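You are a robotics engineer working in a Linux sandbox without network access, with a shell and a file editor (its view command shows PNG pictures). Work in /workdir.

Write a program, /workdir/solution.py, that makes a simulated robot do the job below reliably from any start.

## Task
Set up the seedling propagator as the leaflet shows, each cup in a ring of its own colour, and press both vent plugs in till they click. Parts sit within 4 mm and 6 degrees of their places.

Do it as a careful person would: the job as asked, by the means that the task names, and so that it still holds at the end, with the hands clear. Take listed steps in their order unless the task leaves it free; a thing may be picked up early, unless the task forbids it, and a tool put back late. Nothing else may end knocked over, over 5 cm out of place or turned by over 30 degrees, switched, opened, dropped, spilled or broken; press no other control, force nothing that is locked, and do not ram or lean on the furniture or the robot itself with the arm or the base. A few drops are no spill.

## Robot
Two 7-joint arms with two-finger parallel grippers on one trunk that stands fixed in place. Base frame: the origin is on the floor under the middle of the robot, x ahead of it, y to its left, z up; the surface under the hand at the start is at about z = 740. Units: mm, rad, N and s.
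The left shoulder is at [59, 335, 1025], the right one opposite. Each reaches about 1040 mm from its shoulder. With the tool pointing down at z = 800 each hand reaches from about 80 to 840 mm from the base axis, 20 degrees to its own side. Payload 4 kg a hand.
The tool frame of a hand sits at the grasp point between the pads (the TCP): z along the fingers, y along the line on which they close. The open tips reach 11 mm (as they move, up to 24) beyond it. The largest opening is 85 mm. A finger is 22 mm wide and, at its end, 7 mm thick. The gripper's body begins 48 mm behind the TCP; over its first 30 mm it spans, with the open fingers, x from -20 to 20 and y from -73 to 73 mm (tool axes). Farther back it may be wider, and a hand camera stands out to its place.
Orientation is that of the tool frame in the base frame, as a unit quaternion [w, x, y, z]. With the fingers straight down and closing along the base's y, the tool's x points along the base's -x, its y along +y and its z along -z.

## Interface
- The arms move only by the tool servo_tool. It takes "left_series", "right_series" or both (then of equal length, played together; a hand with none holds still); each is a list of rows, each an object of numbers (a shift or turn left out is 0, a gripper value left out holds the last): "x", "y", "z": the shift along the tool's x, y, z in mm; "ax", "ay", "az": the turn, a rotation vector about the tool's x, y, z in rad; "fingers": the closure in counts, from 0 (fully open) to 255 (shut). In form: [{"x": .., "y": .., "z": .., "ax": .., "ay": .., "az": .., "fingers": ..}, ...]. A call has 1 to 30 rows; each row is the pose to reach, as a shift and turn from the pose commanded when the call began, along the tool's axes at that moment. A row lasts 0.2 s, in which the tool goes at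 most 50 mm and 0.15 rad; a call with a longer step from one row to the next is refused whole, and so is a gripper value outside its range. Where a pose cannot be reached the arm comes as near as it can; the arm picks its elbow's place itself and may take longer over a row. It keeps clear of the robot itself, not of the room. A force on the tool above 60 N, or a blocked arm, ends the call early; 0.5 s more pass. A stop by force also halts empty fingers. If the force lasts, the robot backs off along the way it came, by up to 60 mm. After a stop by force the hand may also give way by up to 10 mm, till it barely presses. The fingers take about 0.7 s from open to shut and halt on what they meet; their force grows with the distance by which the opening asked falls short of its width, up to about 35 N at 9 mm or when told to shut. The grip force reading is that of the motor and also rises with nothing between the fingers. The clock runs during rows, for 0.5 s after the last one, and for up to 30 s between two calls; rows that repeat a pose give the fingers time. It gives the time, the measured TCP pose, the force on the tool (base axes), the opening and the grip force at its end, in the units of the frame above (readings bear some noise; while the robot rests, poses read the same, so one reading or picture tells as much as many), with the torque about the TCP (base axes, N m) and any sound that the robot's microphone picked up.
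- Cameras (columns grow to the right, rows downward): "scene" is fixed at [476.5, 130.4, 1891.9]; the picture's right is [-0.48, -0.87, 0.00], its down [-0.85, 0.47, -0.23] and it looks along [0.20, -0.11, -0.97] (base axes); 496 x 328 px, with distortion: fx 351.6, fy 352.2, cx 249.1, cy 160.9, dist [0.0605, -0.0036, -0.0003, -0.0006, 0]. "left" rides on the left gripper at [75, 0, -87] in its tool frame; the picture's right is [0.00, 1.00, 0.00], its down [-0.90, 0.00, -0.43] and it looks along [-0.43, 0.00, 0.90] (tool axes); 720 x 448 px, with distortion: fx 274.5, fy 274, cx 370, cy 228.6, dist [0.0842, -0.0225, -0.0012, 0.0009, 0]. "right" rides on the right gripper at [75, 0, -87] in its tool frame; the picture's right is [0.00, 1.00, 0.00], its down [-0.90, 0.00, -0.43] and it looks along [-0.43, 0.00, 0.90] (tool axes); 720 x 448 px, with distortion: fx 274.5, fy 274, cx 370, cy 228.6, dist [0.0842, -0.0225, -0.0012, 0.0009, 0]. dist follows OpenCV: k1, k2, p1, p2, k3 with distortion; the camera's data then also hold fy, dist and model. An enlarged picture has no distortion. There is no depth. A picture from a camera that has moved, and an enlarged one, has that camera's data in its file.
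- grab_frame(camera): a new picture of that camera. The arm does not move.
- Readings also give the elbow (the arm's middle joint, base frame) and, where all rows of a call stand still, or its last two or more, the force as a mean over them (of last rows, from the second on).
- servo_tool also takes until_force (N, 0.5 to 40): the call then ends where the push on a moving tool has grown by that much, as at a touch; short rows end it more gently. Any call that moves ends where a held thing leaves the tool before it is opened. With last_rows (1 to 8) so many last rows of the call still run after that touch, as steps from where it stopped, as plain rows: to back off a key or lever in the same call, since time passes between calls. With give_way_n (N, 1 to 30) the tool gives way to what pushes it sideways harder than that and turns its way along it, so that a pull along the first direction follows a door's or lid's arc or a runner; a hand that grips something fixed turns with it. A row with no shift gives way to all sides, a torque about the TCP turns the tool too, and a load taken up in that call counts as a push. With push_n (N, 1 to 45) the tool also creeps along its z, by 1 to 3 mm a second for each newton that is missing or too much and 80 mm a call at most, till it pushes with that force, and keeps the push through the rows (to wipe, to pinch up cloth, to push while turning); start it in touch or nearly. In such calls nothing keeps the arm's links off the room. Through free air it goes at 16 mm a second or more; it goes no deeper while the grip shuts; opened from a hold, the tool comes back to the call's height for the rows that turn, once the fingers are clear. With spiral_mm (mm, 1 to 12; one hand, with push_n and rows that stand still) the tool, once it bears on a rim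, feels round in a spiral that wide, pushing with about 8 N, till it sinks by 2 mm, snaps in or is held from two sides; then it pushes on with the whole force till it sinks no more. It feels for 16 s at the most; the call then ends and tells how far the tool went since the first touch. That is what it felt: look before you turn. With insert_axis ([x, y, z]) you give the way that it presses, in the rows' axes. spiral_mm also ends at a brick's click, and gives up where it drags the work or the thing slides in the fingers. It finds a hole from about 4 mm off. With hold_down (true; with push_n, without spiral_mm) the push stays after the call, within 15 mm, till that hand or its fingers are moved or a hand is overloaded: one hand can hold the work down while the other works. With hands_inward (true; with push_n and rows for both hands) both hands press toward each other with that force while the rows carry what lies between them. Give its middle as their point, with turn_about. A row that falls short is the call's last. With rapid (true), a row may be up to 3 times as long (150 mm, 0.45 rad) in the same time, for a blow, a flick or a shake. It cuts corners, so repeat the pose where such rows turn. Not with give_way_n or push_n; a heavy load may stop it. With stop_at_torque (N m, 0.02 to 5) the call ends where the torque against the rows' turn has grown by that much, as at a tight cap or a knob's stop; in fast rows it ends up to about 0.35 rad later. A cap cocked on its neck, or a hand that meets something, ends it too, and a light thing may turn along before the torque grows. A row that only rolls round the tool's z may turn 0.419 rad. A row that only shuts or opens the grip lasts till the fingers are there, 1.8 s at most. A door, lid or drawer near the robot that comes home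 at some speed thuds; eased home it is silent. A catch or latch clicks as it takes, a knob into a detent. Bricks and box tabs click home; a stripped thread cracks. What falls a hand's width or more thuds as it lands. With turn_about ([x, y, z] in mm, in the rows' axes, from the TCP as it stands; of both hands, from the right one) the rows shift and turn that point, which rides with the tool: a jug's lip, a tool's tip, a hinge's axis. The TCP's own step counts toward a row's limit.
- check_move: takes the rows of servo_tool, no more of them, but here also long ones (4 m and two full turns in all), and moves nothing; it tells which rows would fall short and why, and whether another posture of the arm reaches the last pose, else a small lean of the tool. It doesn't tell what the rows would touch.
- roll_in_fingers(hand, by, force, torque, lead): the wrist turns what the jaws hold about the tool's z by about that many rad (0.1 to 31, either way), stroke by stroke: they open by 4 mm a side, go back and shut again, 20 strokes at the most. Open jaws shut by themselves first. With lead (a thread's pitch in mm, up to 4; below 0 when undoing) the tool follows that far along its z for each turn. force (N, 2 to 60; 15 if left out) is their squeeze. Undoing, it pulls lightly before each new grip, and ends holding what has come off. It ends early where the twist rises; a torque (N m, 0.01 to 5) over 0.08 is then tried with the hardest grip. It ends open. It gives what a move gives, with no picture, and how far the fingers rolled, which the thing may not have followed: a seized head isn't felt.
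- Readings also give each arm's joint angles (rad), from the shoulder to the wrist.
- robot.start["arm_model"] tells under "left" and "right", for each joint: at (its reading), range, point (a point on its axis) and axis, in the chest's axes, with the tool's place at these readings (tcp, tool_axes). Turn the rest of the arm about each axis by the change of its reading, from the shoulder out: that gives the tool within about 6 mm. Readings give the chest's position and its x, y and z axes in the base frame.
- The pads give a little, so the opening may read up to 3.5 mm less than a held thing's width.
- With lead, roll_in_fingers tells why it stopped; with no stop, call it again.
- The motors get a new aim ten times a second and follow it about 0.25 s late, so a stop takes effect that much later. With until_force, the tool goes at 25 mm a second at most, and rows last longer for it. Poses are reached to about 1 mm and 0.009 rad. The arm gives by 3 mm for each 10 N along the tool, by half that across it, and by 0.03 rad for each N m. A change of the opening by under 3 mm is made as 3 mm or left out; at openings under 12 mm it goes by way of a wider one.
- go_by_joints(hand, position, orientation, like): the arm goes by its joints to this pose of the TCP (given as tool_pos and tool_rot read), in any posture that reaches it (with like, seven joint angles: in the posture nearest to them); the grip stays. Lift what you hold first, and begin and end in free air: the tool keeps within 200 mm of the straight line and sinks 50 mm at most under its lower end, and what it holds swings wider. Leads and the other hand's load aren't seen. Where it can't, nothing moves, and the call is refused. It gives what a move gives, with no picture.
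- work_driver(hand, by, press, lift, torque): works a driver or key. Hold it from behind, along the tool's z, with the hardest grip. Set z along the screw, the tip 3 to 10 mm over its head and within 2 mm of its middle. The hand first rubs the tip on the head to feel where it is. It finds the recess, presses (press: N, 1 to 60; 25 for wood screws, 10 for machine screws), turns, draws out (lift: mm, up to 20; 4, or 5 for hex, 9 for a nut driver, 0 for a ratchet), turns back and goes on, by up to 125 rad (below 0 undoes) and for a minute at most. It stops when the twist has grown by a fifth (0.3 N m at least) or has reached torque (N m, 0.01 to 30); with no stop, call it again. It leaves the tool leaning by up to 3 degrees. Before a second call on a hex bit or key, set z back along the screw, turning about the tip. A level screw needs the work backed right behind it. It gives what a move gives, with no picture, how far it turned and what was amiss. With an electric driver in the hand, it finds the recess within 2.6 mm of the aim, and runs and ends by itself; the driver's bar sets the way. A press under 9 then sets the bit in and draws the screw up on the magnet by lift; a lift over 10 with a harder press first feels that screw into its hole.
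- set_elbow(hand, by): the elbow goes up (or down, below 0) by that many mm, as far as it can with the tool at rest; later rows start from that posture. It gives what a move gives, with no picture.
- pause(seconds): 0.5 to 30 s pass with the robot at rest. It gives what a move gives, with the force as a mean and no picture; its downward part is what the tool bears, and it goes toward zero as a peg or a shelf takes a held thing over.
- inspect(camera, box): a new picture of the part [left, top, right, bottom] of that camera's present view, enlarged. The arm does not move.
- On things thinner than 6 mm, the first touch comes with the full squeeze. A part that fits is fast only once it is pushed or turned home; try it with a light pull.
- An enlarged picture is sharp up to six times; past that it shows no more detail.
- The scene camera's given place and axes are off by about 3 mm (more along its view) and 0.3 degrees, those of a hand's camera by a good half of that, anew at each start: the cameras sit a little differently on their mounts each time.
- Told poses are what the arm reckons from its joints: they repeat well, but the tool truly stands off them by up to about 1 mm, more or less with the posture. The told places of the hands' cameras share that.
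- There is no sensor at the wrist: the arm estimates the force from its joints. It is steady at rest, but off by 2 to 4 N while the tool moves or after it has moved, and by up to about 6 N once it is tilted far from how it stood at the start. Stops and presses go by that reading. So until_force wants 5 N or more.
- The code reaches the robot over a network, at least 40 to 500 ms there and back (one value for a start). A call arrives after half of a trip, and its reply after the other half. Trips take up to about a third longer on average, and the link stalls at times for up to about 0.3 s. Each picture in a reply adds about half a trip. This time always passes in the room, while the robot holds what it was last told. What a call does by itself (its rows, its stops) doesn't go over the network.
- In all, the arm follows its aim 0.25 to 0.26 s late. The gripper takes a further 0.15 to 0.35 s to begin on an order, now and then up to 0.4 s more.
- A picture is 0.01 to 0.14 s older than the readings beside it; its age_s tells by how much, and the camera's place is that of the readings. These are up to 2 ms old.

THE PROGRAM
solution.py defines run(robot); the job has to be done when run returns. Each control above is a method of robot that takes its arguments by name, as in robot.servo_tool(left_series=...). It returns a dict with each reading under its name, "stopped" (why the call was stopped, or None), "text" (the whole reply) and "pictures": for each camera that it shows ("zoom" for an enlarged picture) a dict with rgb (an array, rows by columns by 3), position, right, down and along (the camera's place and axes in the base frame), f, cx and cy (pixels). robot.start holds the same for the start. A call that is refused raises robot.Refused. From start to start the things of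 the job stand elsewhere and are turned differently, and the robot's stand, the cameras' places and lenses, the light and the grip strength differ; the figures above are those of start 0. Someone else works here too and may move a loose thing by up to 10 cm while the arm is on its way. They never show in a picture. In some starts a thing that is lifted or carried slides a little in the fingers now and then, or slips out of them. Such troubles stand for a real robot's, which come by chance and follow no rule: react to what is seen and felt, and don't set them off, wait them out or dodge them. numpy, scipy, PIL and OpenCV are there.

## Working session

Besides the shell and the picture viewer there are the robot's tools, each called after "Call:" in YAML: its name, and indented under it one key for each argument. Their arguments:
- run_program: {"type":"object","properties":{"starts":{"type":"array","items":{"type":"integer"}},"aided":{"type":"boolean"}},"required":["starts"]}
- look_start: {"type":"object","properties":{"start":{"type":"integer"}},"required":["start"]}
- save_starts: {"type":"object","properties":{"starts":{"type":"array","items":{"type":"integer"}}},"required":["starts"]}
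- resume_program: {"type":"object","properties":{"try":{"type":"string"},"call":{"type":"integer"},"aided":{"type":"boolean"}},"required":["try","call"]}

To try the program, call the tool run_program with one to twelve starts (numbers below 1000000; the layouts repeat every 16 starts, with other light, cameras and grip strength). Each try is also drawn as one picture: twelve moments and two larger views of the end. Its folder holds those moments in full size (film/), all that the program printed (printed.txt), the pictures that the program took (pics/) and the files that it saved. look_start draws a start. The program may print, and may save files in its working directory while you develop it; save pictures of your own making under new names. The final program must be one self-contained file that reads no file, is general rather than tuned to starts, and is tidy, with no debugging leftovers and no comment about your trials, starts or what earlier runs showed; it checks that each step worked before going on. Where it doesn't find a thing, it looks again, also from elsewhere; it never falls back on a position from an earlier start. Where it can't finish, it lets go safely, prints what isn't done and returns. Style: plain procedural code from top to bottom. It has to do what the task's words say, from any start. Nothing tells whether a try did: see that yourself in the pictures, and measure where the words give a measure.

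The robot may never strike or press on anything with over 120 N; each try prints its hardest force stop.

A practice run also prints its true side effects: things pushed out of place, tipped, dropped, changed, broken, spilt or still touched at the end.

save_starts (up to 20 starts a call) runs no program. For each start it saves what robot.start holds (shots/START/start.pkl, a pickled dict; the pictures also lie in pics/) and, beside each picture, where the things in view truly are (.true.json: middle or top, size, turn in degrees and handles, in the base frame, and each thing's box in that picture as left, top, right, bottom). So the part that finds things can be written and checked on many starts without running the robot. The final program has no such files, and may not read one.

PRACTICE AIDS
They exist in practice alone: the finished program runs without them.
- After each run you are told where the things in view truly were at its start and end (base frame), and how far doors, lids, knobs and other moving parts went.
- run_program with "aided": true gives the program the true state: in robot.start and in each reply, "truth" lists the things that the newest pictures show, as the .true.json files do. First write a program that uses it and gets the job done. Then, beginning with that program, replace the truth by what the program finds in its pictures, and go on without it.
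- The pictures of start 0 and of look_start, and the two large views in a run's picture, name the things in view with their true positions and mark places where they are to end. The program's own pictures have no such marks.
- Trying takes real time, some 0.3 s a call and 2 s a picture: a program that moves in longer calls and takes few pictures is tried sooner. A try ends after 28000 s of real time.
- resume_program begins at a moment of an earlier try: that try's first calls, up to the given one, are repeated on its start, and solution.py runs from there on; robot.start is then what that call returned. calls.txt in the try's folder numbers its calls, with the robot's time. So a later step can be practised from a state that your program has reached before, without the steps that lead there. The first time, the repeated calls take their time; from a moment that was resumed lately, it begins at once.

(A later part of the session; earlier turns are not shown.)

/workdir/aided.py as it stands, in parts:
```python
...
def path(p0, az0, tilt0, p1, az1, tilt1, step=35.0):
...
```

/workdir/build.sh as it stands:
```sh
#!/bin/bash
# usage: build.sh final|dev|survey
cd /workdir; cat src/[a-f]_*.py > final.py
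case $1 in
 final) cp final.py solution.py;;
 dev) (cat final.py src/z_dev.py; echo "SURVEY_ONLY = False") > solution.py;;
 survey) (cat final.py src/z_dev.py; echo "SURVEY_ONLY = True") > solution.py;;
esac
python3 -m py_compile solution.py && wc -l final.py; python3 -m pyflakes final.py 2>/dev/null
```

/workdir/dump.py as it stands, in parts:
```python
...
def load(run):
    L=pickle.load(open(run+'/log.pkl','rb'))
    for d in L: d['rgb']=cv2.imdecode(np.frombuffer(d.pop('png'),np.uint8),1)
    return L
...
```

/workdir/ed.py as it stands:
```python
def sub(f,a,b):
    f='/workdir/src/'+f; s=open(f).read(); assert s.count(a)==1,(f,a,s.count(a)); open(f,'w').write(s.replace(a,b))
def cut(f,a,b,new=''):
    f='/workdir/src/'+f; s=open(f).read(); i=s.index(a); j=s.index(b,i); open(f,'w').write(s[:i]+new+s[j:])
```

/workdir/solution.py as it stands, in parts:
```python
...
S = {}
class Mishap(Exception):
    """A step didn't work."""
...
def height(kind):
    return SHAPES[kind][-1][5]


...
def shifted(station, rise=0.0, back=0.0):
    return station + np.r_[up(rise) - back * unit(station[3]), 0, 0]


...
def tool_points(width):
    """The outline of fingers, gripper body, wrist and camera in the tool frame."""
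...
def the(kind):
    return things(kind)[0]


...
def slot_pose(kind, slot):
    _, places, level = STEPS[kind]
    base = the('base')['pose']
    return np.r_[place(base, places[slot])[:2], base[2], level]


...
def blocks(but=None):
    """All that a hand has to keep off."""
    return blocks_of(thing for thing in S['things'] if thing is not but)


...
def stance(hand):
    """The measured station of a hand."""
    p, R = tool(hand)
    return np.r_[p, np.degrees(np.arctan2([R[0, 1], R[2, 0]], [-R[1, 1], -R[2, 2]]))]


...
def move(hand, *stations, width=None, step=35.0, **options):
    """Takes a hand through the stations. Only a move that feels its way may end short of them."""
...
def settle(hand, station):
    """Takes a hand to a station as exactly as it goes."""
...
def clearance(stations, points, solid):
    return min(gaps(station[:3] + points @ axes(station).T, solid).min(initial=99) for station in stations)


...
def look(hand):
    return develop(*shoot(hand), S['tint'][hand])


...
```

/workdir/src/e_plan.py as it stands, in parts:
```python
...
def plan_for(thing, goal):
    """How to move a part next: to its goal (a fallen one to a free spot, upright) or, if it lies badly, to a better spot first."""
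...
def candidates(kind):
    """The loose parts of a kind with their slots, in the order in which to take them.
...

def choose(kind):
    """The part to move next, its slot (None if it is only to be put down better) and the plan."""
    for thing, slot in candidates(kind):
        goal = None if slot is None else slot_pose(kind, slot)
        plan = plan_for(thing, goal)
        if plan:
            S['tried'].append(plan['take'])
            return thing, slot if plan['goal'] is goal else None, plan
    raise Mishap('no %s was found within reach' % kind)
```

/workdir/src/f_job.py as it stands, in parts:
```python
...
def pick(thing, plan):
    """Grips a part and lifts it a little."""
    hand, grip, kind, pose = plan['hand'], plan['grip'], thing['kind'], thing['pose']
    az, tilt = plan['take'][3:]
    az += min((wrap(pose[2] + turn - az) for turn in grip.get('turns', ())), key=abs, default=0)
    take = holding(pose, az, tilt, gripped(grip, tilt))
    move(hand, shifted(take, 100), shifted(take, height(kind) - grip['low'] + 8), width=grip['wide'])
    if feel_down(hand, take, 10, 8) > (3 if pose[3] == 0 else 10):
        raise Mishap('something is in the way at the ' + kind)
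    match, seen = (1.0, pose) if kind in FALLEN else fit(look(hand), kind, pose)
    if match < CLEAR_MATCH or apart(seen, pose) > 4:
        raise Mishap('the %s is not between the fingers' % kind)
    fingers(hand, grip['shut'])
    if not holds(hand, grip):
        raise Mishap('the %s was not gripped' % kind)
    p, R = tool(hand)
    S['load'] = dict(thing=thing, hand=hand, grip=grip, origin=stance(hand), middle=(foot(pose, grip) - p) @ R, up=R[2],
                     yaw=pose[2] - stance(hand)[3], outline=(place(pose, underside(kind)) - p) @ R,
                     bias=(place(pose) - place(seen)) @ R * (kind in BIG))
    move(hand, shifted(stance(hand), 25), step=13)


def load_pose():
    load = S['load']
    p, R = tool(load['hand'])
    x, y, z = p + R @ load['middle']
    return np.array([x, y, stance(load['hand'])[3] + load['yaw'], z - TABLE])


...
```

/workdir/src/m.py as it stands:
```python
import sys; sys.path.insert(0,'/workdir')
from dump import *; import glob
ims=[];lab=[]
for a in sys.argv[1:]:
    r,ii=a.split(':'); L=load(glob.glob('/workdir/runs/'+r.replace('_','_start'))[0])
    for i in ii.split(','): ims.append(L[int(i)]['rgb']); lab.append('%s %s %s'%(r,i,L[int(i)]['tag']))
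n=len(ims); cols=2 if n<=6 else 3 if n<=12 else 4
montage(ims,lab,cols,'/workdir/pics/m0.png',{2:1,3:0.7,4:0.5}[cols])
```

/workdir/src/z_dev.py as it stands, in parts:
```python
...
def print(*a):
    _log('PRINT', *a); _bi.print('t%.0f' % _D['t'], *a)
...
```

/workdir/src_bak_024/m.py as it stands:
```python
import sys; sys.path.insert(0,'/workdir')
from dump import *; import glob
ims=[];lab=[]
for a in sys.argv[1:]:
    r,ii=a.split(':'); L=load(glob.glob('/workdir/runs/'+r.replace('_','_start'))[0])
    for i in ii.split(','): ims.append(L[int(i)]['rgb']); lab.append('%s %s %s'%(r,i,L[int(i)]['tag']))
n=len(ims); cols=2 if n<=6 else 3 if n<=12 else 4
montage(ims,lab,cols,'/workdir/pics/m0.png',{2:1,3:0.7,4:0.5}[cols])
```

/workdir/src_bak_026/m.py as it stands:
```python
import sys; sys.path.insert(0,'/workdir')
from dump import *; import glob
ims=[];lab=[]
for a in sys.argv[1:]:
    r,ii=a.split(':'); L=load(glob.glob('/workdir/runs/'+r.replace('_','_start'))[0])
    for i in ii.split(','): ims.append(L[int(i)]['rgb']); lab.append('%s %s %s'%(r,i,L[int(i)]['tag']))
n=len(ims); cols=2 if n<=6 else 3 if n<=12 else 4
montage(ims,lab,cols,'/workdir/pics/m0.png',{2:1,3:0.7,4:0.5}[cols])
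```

```bash
cd /workdir; for f in runs/026_*/log.txt; do echo $f; grep -E "FELT.*dome true|fit (dome|base)" $f | awk '/FELT10.*dome/{print prev3; print prev2; print prev1} {if ($0 ~ /FELT/) print; prev3=prev2; prev2=prev1; prev1=$0}' | grep -v "base 0\.[012]" | cut -c1-110; done; python3 src/st.py 026 | tail -8; python3 src/m.py 026_134:54,55,56,59,63,64
```

```text
runs/026_start127/log.txt
runs/026_start128/log.txt
    fit dome 0.60 [768.  -48.9 -90.  107.7] err [-1.  -0.9  0.   1.7] tilt 0
    fit base 0.58 [770.  -47.4 -89.3  -1.8] err [-1.  -0.4  0.7 -1.8] tilt 0
    fit base 0.37 [699.1  33.9 -90.9  -1.4] err [-71.9  80.9  -0.9  -1.4] tilt 0
    FELT10 short 0.0 miss [-0.6  0.3] dome true off [-1.  0.] yaw 1 z 37 tilt 0
    FELT3 short 1.4 miss [0.1 0.3] dome true off [-1. -1.] yaw 0 z 18 tilt 0
runs/026_start130/log.txt
    fit dome 0.63 [770.2   9.8 -89.5 107.9] err [-0.8  1.8  0.5  0.9] tilt 0
    fit base 0.56 [769.5   7.8 -89.7  -2. ] err [-0.5  1.8  0.3 -2. ] tilt 0
    FELT10 short 1.1 miss [-0.3 -0.4] dome true off [0. 0.] yaw 0 z 38 tilt 0
    FELT3 short 1.6 miss [0.1 0. ] dome true off [0. 0.] yaw 0 z 18 tilt 0
runs/026_start131/log.txt
    fit dome 0.66 [776.1  11.4 -89.4 107.2] err [ 0.1  2.4 -0.4  0.2] tilt 0
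    fit base 0.56 [774.1   8.3 -89.5  -2.4] err [ 0.1  2.3 -0.5 -2.4] tilt 0
    FELT10 short -0.9 miss [-0.7  0.1] dome true off [0. 1.] yaw 0 z 36 tilt 0
    FELT3 short 1.6 miss [-0.2 -0. ] dome true off [0. 0.] yaw 0 z 18 tilt 0
runs/026_start133/log.txt
    FELT4 short 1.2 miss [ 0.2 -0.9] dome true off [-113.  370.] yaw 0 z 0 tilt 0
    FELT4 short 0.7 miss [ 0.2 -0.2] dome true off [ 69. 371.] yaw 0 z 0 tilt 0
    fit dome 0.65 [ 770.1  -41.9 -270.1  108.5] err [-0.9  1.1 -0.1  1.5] tilt 0
    fit base 0.52 [768.6 -42.5 -90.4  -2.8] err [-1.4  1.5 -0.4 -2.8] tilt 0
    FELT10 short 0.0 miss [ 0.1 -0.2] dome true off [0. 0.] yaw 0 z 37 tilt 0
    FELT3 short 1.1 miss [ 0.  -0.3] dome true off [0. 0.] yaw 0 z 18 tilt 0
runs/026_start134/log.txt
    FELT4 short 0.8 miss [0.6 0.2] dome true off [-81. 311.] yaw 15 z 0 tilt 0
    fit dome 0.68 [ 776.  -144.3 -270.1  107.7] err [ 1.  -0.3 -0.1 -0.3] tilt 1
    fit base 0.53 [ 774.1 -144.6  -90.5   -3.2] err [ 2.1  1.4 -0.5 -3.2] tilt 0
    FELT10 short 0.6 miss [-0.4 -0.1] dome true off [1. 1.] yaw 0 z 38 tilt 0
    FELT3 short 11.0 miss [0.3 0.8] dome true off [-5.  2.] yaw 0 z 23 tilt 3
    FELT3 short 15.3 miss [ 0.2 -0.3] dome true off [-14.  -1.] yaw -1 z 30 tilt 3
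    FELT3 short 17.9 miss [0.  0.5] dome true off [-15.   1.] yaw -2 z 31 tilt 4
    FELT3 short 11.0 miss [0.3 0.8] dome true off [-5.  2.] yaw 0 z 23 tilt 3
    FELT3 short 15.3 miss [ 0.2 -0.3] dome true off [-14.  -1.] yaw -1 z 30 tilt 3
    FELT3 short 17.9 miss [0.  0.5] dome true off [-15.   1.] yaw -2 z 31 tilt 4
    FELT10 short 2.0 miss [0.9 0.2] dome true off [-96. 310.] yaw 14 z 0 tilt 3
    fit dome 0.70 [ 795.8 -144.1  -90.4  104.8] err [ 0.8 -0.1 -0.4 -1.2] tilt 0
    fit base 0.52 [ 794.  -142.5  -90.2   -3.6] err [ 1.   0.5 -0.2 -3.6] tilt 0
    FELT10 short -0.3 miss [0.2 0.4] dome true off [1. 0.] yaw 0 z 36 tilt 0
    FELT3 short 2.1 miss [0.6 0.1] dome true off [1. 0.] yaw 0 z 18 tilt 0
runs/026_start137/log.txt
    fit dome 0.63 [822.4  12.2 -90.1 103.5] err [ 0.4  3.2 -0.1 -1.5] tilt 1
    fit base 0.58 [822.7   9.2 -90.   -1.4] err [ 0.7  3.2 -0.  -1.4] tilt 0
    fit base 0.37 [755.7  84.  -90.4  -0.6] err [-66.3  78.   -0.4  -0.6] tilt 0
    FELT10 short -0.3 miss [-0.1  0.5] dome true off [0. 1.] yaw 0 z 40 tilt 0
    FELT3 short 1.4 miss [0.3 0.1] dome true off [1. 1.] yaw 0 z 20 tilt 1
runs/026_start140/log.txt
    fit dome 0.71 [ 774.8 -142.7  -89.9  108.9] err [-0.2  1.3  0.1  2.9] tilt 0
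    fit base 0.61 [ 773.9 -144.7  -90.3    1. ] err [-0.1  0.3 -0.3  1. ] tilt 0
    fit base 0.34 [772.6 -55.7 -88.8   0.2] err [-1.4 89.3  1.2  0.2] tilt 0
    FELT10 short -0.2 miss [-0.3 -0.2] dome true off [0. 0.] yaw 0 z 37 tilt 0
    FELT3 short 1.2 miss [0.4 0.3] dome true off [1. 0.] yaw 0 z 18 tilt 0
('leg', 'socket') 28 mean [-0.1 -0.2  0. ] sd [1.1 0.8 0. ] max [4.9 1.9 0. ]
('deck', 'base') 7 mean [ 0.9  0.8 -0. ] sd [1.9 1.7 0.5] max [4.6 3.6 0.8]
('deck', 'sighted') 7 mean [-0.2 -0.3 -0. ] sd [0.5 0.5 0.5] max [0.8 1.2 0.8]
('cup', 'deck') 43 mean [-0.2  0.1 -0.1] sd [0.6 0.4 0.4] max [1.9 1.  0.6]
('dome', 'base') 8 mean [-0.2 -0.3  0.1] sd [0.4 0.7 0.3] max [1.1 1.7 0.7]
('dome', 'sighted') 8 mean [-0.7  0.   0. ] sd [0.6 0.5 0.2] max [2.1 0.8 0.5]
('plug', 'dome') 14 mean [ 0.2 -0.4  0.1] sd [0.6 0.3 0.3] max [1.  0.9 0.5]
('plug', 'vent') 14 mean [ 0.3 -0.3  0. ] sd [0.7 0.3 0. ] max [1.4 0.8 0. ]
```

View /workdir/pics/m0.png

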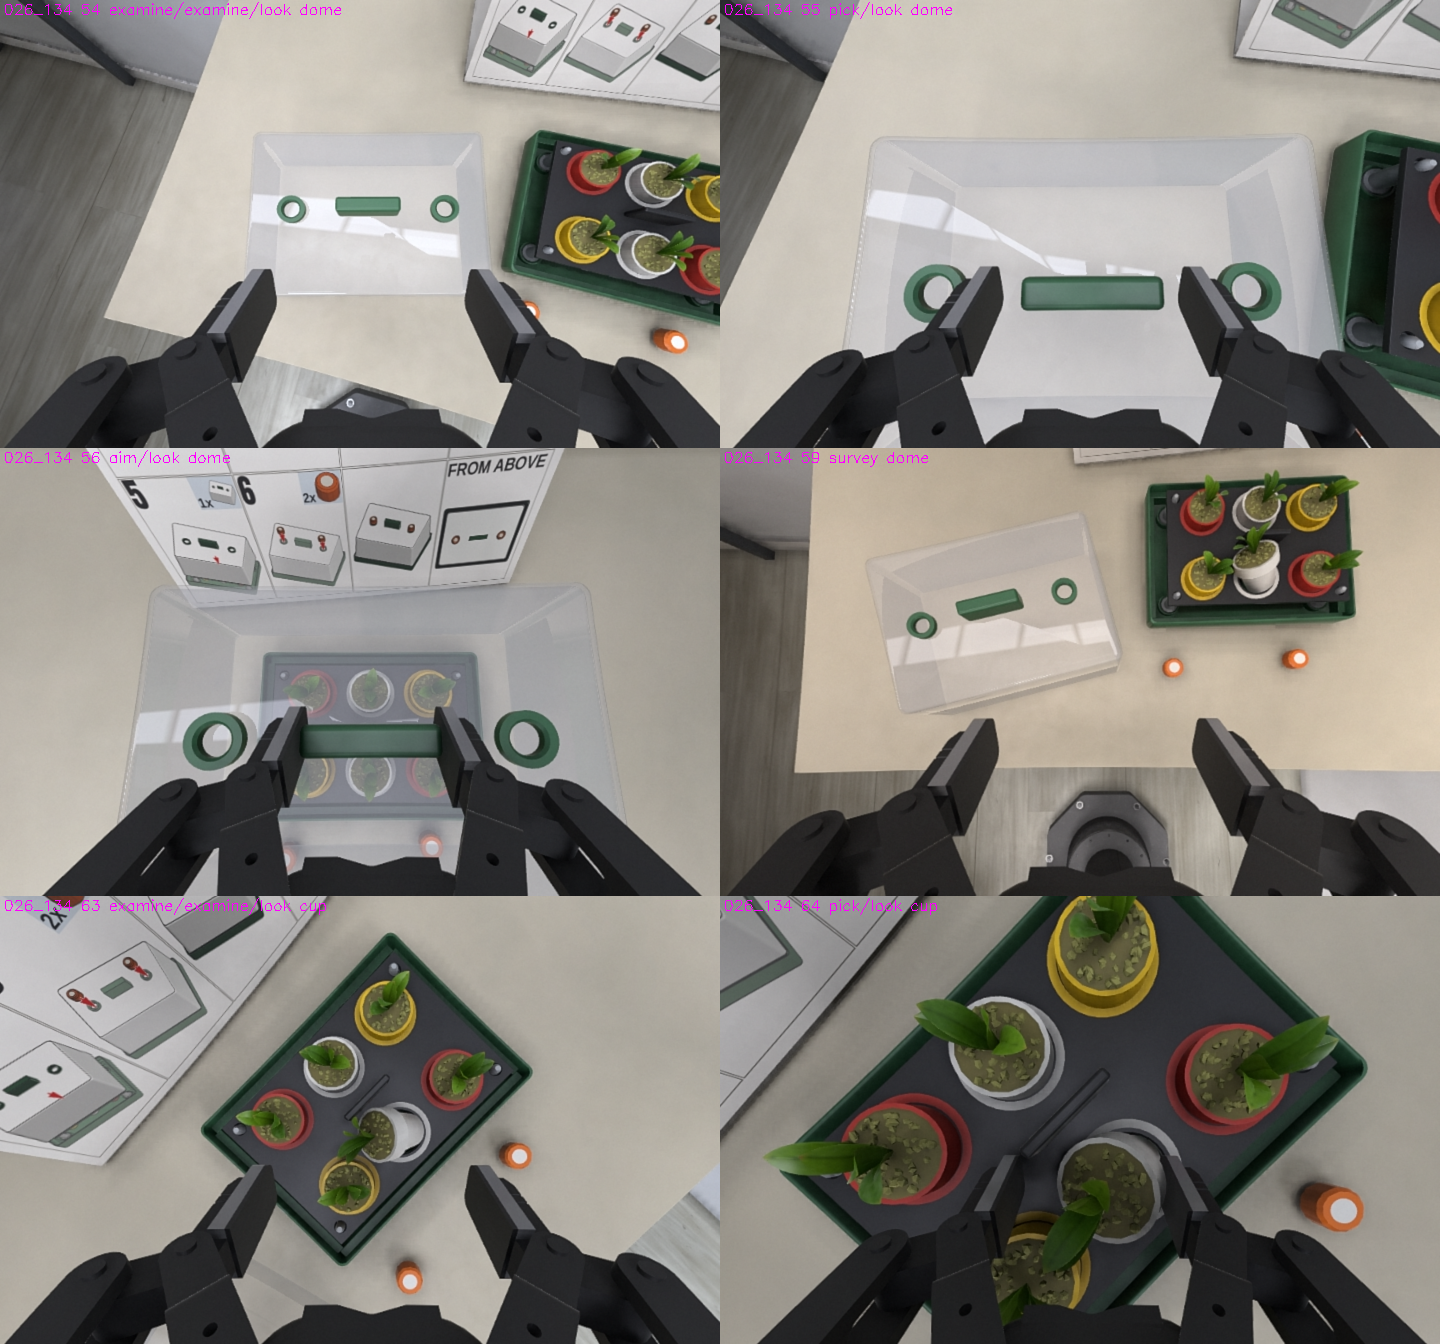

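```bash
cd /workdir; grep -n -E "SLID|PLAN|PRINT|FELT|EXAMINED|pick/|put_down" runs/026_start140/log.txt | sed -n '14,52p' | cut -c1-230; python3 - <<'EOF'
import sys; sys.path.insert(0,'/workdir')
from dump import *
L=load('runs/026_start140')
for i,d in enumerate(L[:45]):
    if 'fallen' in d['tag'] and 'survey' not in d['tag']: print(i,d['tag'],[(t['centre'],t['yaw'],t['tilt'],t['foot_top_z']) for t in d['truth'] if t['tilt']>5])
EOF
```

```text
136:  #43 108 pick/feel_down/feel_down/move l [518.1, -279.1, 779.6] F[-4.1, 0.2, -1.9] w37.2 el[296, 43, 1222] q[0.9, 1.1, -0.1, 1.7, -0.2, -0.7, 0.2]  
137:    FELT10 short 0.8 miss [-0.5  0.2] 
138:  #44 pic 11 pick/look
140:  #45 109 pick/fingers l [518.1, -279.0, 779.4] F[-3.8, 0.1, -1.9] w14.7 el[296, 43, 1222] q[0.9, 1.1, -0.1, 1.7, -0.2, -0.7, 0.2]  
141:  #46 110 pick/move l [518.3, -279.1, 804.3] F[-3.1, 0.9, -2.5] w14.7 el[287, 51, 1242] q[0.9, 1.0, -0.1, 1.7, -0.2, -0.6, 0.2]  
150:    FELT10 short 0.3 miss [ 0.5 -0.4] leg true off [0.5 0. ] yaw 0 z 16 tilt 0
153:    FELT3 short 0.9 miss [ 0.5 -0.2] leg true off [0.5 0. ] yaw 0 z 4 tilt 0
162:PLAN leg [625. 310.   0.   0.] -> [712.  -46.2 -90.    4. ] effort 8.5 left [-2.3 35. ] [11.8 35. ] 15 0.1s
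167:    EXAMINED True leg None [624.1 309.1   0.    0. ] 1.00
168:  #59 136 pick/move l [614.7, 309.5, 818.5] F[0.0, -0.3, 1.4] w37.6 el[312, 328, 1360] q[0.0, 0.6, -0.0, 2.1, -0.0, -0.2, 0.0]  
169:  #60 138 pick/feel_down/feel_down/move l [615.3, 309.3, 783.7] F[-3.1, 0.2, -0.9] w37.6 el[342, 327, 1337] q[0.0, 0.7, -0.0, 2.1, -0.0, -0.3, 0.0]  
170:    FELT10 short 0.3 miss [ 0.2 -0.2] 
171:  #61 pic 15 pick/look
173:  #62 139 pick/fingers l [615.6, 308.9, 783.5] F[-2.6, 1.3, -1.3] w14.7 el[342, 332, 1336] q[0.0, 0.7, -0.0, 2.1, 0.0, -0.3, 0.0]  
174:  #63 141 pick/move l [616.0, 309.3, 809.0] F[-2.1, 2.0, -1.0] w14.7 el[322, 329, 1354] q[0.0, 0.7, -0.0, 2.1, -0.0, -0.2, 0.0]  
175:SLID deck leg 143.7 tool frame [-92.2 -93.8  62.8] world [ -52.2   87.3 -104.4] tilt 0 at [599.0, 127.0, 763.0]
177:PRINT Looking again, as the left hand did not get through: stopped in row 12 (left hand): the held thing left the tool; the commanded pose is now the measured one
196:PLAN fallen leg [622.5 150.  135.    0. ] -> [632.5 345.  180.    0. ] effort 57.7 left [-45.  65.] [ 0. 65.] 15 2.6s
200:    EXAMINED True fallen leg None [622.5 147.5 138.    0. ] 0.97
201:  #85 206 pick/move l [611.7, 157.2, 804.4] F[-3.4, -1.5, 10.7] w31.3 el[418, 237, 1225] q[0.3, 1.1, 0.4, 2.2, -2.4, 1.4, 2.9]  
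202:  #86 207 pick/feel_down/feel_down/move l [613.3, 158.1, 804.2] F[-3.9, 1.3, 0.7] w31.3 el[419, 234, 1220] q[0.3, 1.1, 0.4, 2.2, -2.4, 1.5, 2.9] stopped in row 2 (left hand): the force on the tool changed by as much as was ask
203:    FELT10 short 41.4 miss [ 3.1 -0.5] 
204:PRINT Looking again, as something is in the way at the fallen leg
224:PLAN fallen leg [622.5 150.  135.    0. ] -> [632.5 345.  180.    0. ] effort 58.6 left [-45.  65.] [ 0. 65.] 15 2.5s
228:    EXAMINED True fallen leg None [625.  147.5 138.    0. ] 0.98
229:  #108 279 pick/move l [612.4, 158.2, 796.0] F[-3.5, 0.1, -1.1] w30.9 el[369, 604, 1101] q[-0.7, 1.4, -0.9, 2.1, 0.3, -0.6, 1.1]  
230:  #109 281 pick/feel_down/feel_down/move l [612.7, 157.9, 787.4] F[-3.7, 1.8, -0.7] w30.9 el[371, 604, 1093] q[-0.7, 1.4, -0.9, 2.1, 0.3, -0.6, 1.1] stopped in row 3 (left hand): the force on the tool changed by as much as was
231:    FELT10 short 24.6 miss [-0.  -0.7] 
232:PRINT Looking again, as something is in the way at the fallen leg
250:PLAN fallen leg [622.5 150.  135.    0. ] -> [632.5 342.5 180.    0. ] effort 55.0 left [-45.  50.] [ 0. 50.] 15 2.6s
254:    EXAMINED True fallen leg None [622.5 150.  138.    0. ] 0.99
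255:  #129 340 pick/move l [614.9, 157.1, 800.3] F[-1.1, 0.4, -0.8] w30.9 el[371, 590, 1137] q[-0.7, 1.3, -1.2, 2.1, -0.6, -0.5, 1.8]  
256:  #130 342 pick/feel_down/feel_down/move l [614.7, 157.3, 766.7] F[-3.9, -0.8, -1.8] w30.9 el[379, 591, 1100] q[-0.7, 1.4, -1.1, 2.1, -0.5, -0.6, 1.8]  
257:    FELT10 short 0.0 miss [0.1 0.2] 
258:  #131 343 pick/fingers l [614.6, 157.2, 766.7] F[-4.0, -0.9, -1.9] w14.7 el[380, 592, 1102] q[-0.7, 1.4, -1.1, 2.1, -0.5, -0.6, 1.8]  
259:  #132 344 pick/move l [614.3, 157.3, 791.6] F[-3.4, 0.4, -1.7] w14.7 el[373, 587, 1134] q[-0.7, 1.3, -1.1, 2.1, -0.6, -0.5, 1.8]  
260:  #133 348 put_down/travel/move l [622.4, 342.9, 791.1] F[-1.9, 0.6, -0.2] w14.7 el[343, 620, 1137] q[-0.8, 1.3, -1.1, 2.2, -0.5, -1.1, 1.2]  
261:  #134 350 put_down/feel_down/feel_down/move l [622.0, 342.9, 766.8] F[-1.1, 0.2, 0.0] w14.7 el[354, 619, 1109] q[-0.8, 1.4, -1.1, 2.2, -0.4, -1.2, 1.2]  
262:    FELT4 short 1.1 miss [0.3 0.2] 
22 examine/examine/look fallen leg [([622.0, 148.0, 749.0], -133.0, 97, [734.0, 764.0])]
29 examine/examine/look fallen leg [([622.0, 148.0, 749.0], -133.0, 97, [734.0, 764.0])]
36 examine/examine/look fallen leg [([622.0, 148.0, 749.0], -133.0, 97, [734.0, 764.0])]
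43 examine/examine/look fallen leg [([635.0, 343.0, 749.0], -89.0, 97, [735.0, 763.0])]
```

```bash
cd /workdir; grep -h "^PLAN" runs/02[256]*/log.txt | grep -v none | grep -v fallen | sed 's/.*effort \([0-9.]*\).*/\1/' | sort -n | awk '{a[NR]=$1} END{print NR, a[int(NR*.5)], a[int(NR*.9)], a[int(NR*.97)], a[NR-3],a[NR-2],a[NR-1],a[NR]}'; grep -h -B3 "held thing left\|slipped out" runs/0{1,2}*/log.txt | grep -v "^--" | grep "held thing left" | grep "#" | cut -c1-150 | head -30; cat > /tmp/e3.py <<'EOF'
import sys; sys.path.insert(0,'/workdir/src'); sys.path.insert(0,'/workdir')
from ed import *
s=open('/workdir/src/e_plan.py').read(); i=s.index('def choose(kind):')
open('/workdir/src/e_plan.py','w').write(s[:i]+'''def choose(kind):
    """The part to move next, its slot (None if it is only to be put down better) and the plan. Those hemmed in wait."""
    options = []
    for thing, slot in candidates(kind):
        goal = None if slot is None else slot_pose(kind, slot)
        plan = plan_for(thing, goal)
        if plan:
            options.append((thing, slot if plan['goal'] is goal else None, plan))
            if plan['effort'] < 15:
                break
    if not options:
        raise Mishap('no %s was found within reach' % kind)
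    thing, slot, plan = min(options, key=lambda option: option[2]['effort'])
    S['tried'].append(plan['take'])
    return thing, slot, plan
''')
sub('f_job.py','''    move(hand, shifted(take, 100), shifted(take, height(kind) - grip['low'] + 8), width=grip['wide'])
''','''    rise = height(kind) - grip['low'] + 8
    while rise < 90 and clearance([shifted(take, rise)], tool_points(grip['wide']), blocks(thing)) < 8:
        rise += 10
    move(hand, shifted(take, 100), shifted(take, rise), width=grip['wide'])
''')
EOF
python3 /tmp/e3.py; cat > src/x_low.py <<'EOF'
_touch_down = touch_down
def touch_down(hand, station, kind):
    if kind == 'dome':
        lift = station[2] + 20 - stance(hand)[2]
        if lift > 3: move(hand, shifted(stance(hand), lift), step=10)
        settle(hand, shifted(station, 20)); look(hand)
        _LOG[-1].update(load_pose=load_pose(), base=the('base')['pose'].copy(), lens=S['lens'][hand])
    return _touch_down(hand, station, kind)
EOF
./build.sh dev; cat src/x_low.py >> solution.py; python3 -m py_compile solution.py
```

```text
304 6.6 9.8 26.5 107.7 109.0 109.0 110.0
  #45 101 aim/hover/travel/move l [656.1, 277.8, 886.8] F[0.8, -2.5, 2.9] w0.0 el[289, 352, 1376] q[-0.363, -0.304, 0.408] stopped in row 4 (left hand
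  #310 611 aim/hover/travel/move r [742.1, 259.2, 1009.1] F[-1.9, -1.8, -3.2] w2.9 el[327, -98, 1253] q[-0.293, 0.562, 0.248] stopped in row 5 (right 
  #199 374 aim/hover/travel/move r [728.6, -360.7, 905.3] F[-0.2, 0.6, 0.0] w40.7 el[304, -476, 1333] q[0.504, 0.361, -0.012] stopped in row 7 (right 
  #212 444 aim/hover/travel/move r [692.6, -315.4, 904.7] F[-2.2, -1.5, 2.8] w40.5 el[292, -376, 1371] q[-0.555, 0.284, 0.895] stopped in row 8 (right
  #63 126 aim/hover/travel/move l [605.3, 259.8, 887.5] F[0.7, -1.0, 1.4] w0.0 el[235, 206, 1387] q[-0.881, 0.066, 0.496] stopped in row 9 (left hand)
  #100 194 pick/move r [693.5, 115.8, 797.1] F[-2.1, -0.5, 0.0] w0.0 el[444, -269, 1187] q[0.536, 0.515, 0.358] stopped in row 3 (right hand): the hel
  #411 658 aim/hover/travel/move l [607.4, 182.4, 927.5] F[-0.4, 1.1, -1.1] w0.0 el[228, 291, 1408] q[0.274, 0.166, -0.309] stopped in row 7 (left han
  #185 356 aim/hover/travel/move r [670.7, -158.7, 903.2] F[0.0, -1.4, 0.3] w37.4 el[284, -275, 1375] q[0.148, 0.19, -0.157] stopped in row 22 (right 
  #78 165 aim/hover/travel/move r [567.5, 63.7, 918.9] F[0.4, -0.4, 0.6] w0.0 el[225, -172, 1377] q[0.101, 0.255, -0.262] stopped in row 7 (right hand
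  #27 74 pick/move r [640.9, 126.7, 806.9] F[-0.6, -2.0, -3.2] w0.0 el[438, -303, 1207] q[0.559, 0.169, 0.367] stopped in row 3 (right hand): the held
  #64 144 aim/hover/travel/move l [643.3, 38.6, 888.4] F[-0.7, 0.1, 0.9] w0.0 el[205, 57, 1309] q[1.1, 0.8, 0.8, 1.6, -0.3, 0.5, -0.6] stopped in row 
1251 final.py
```

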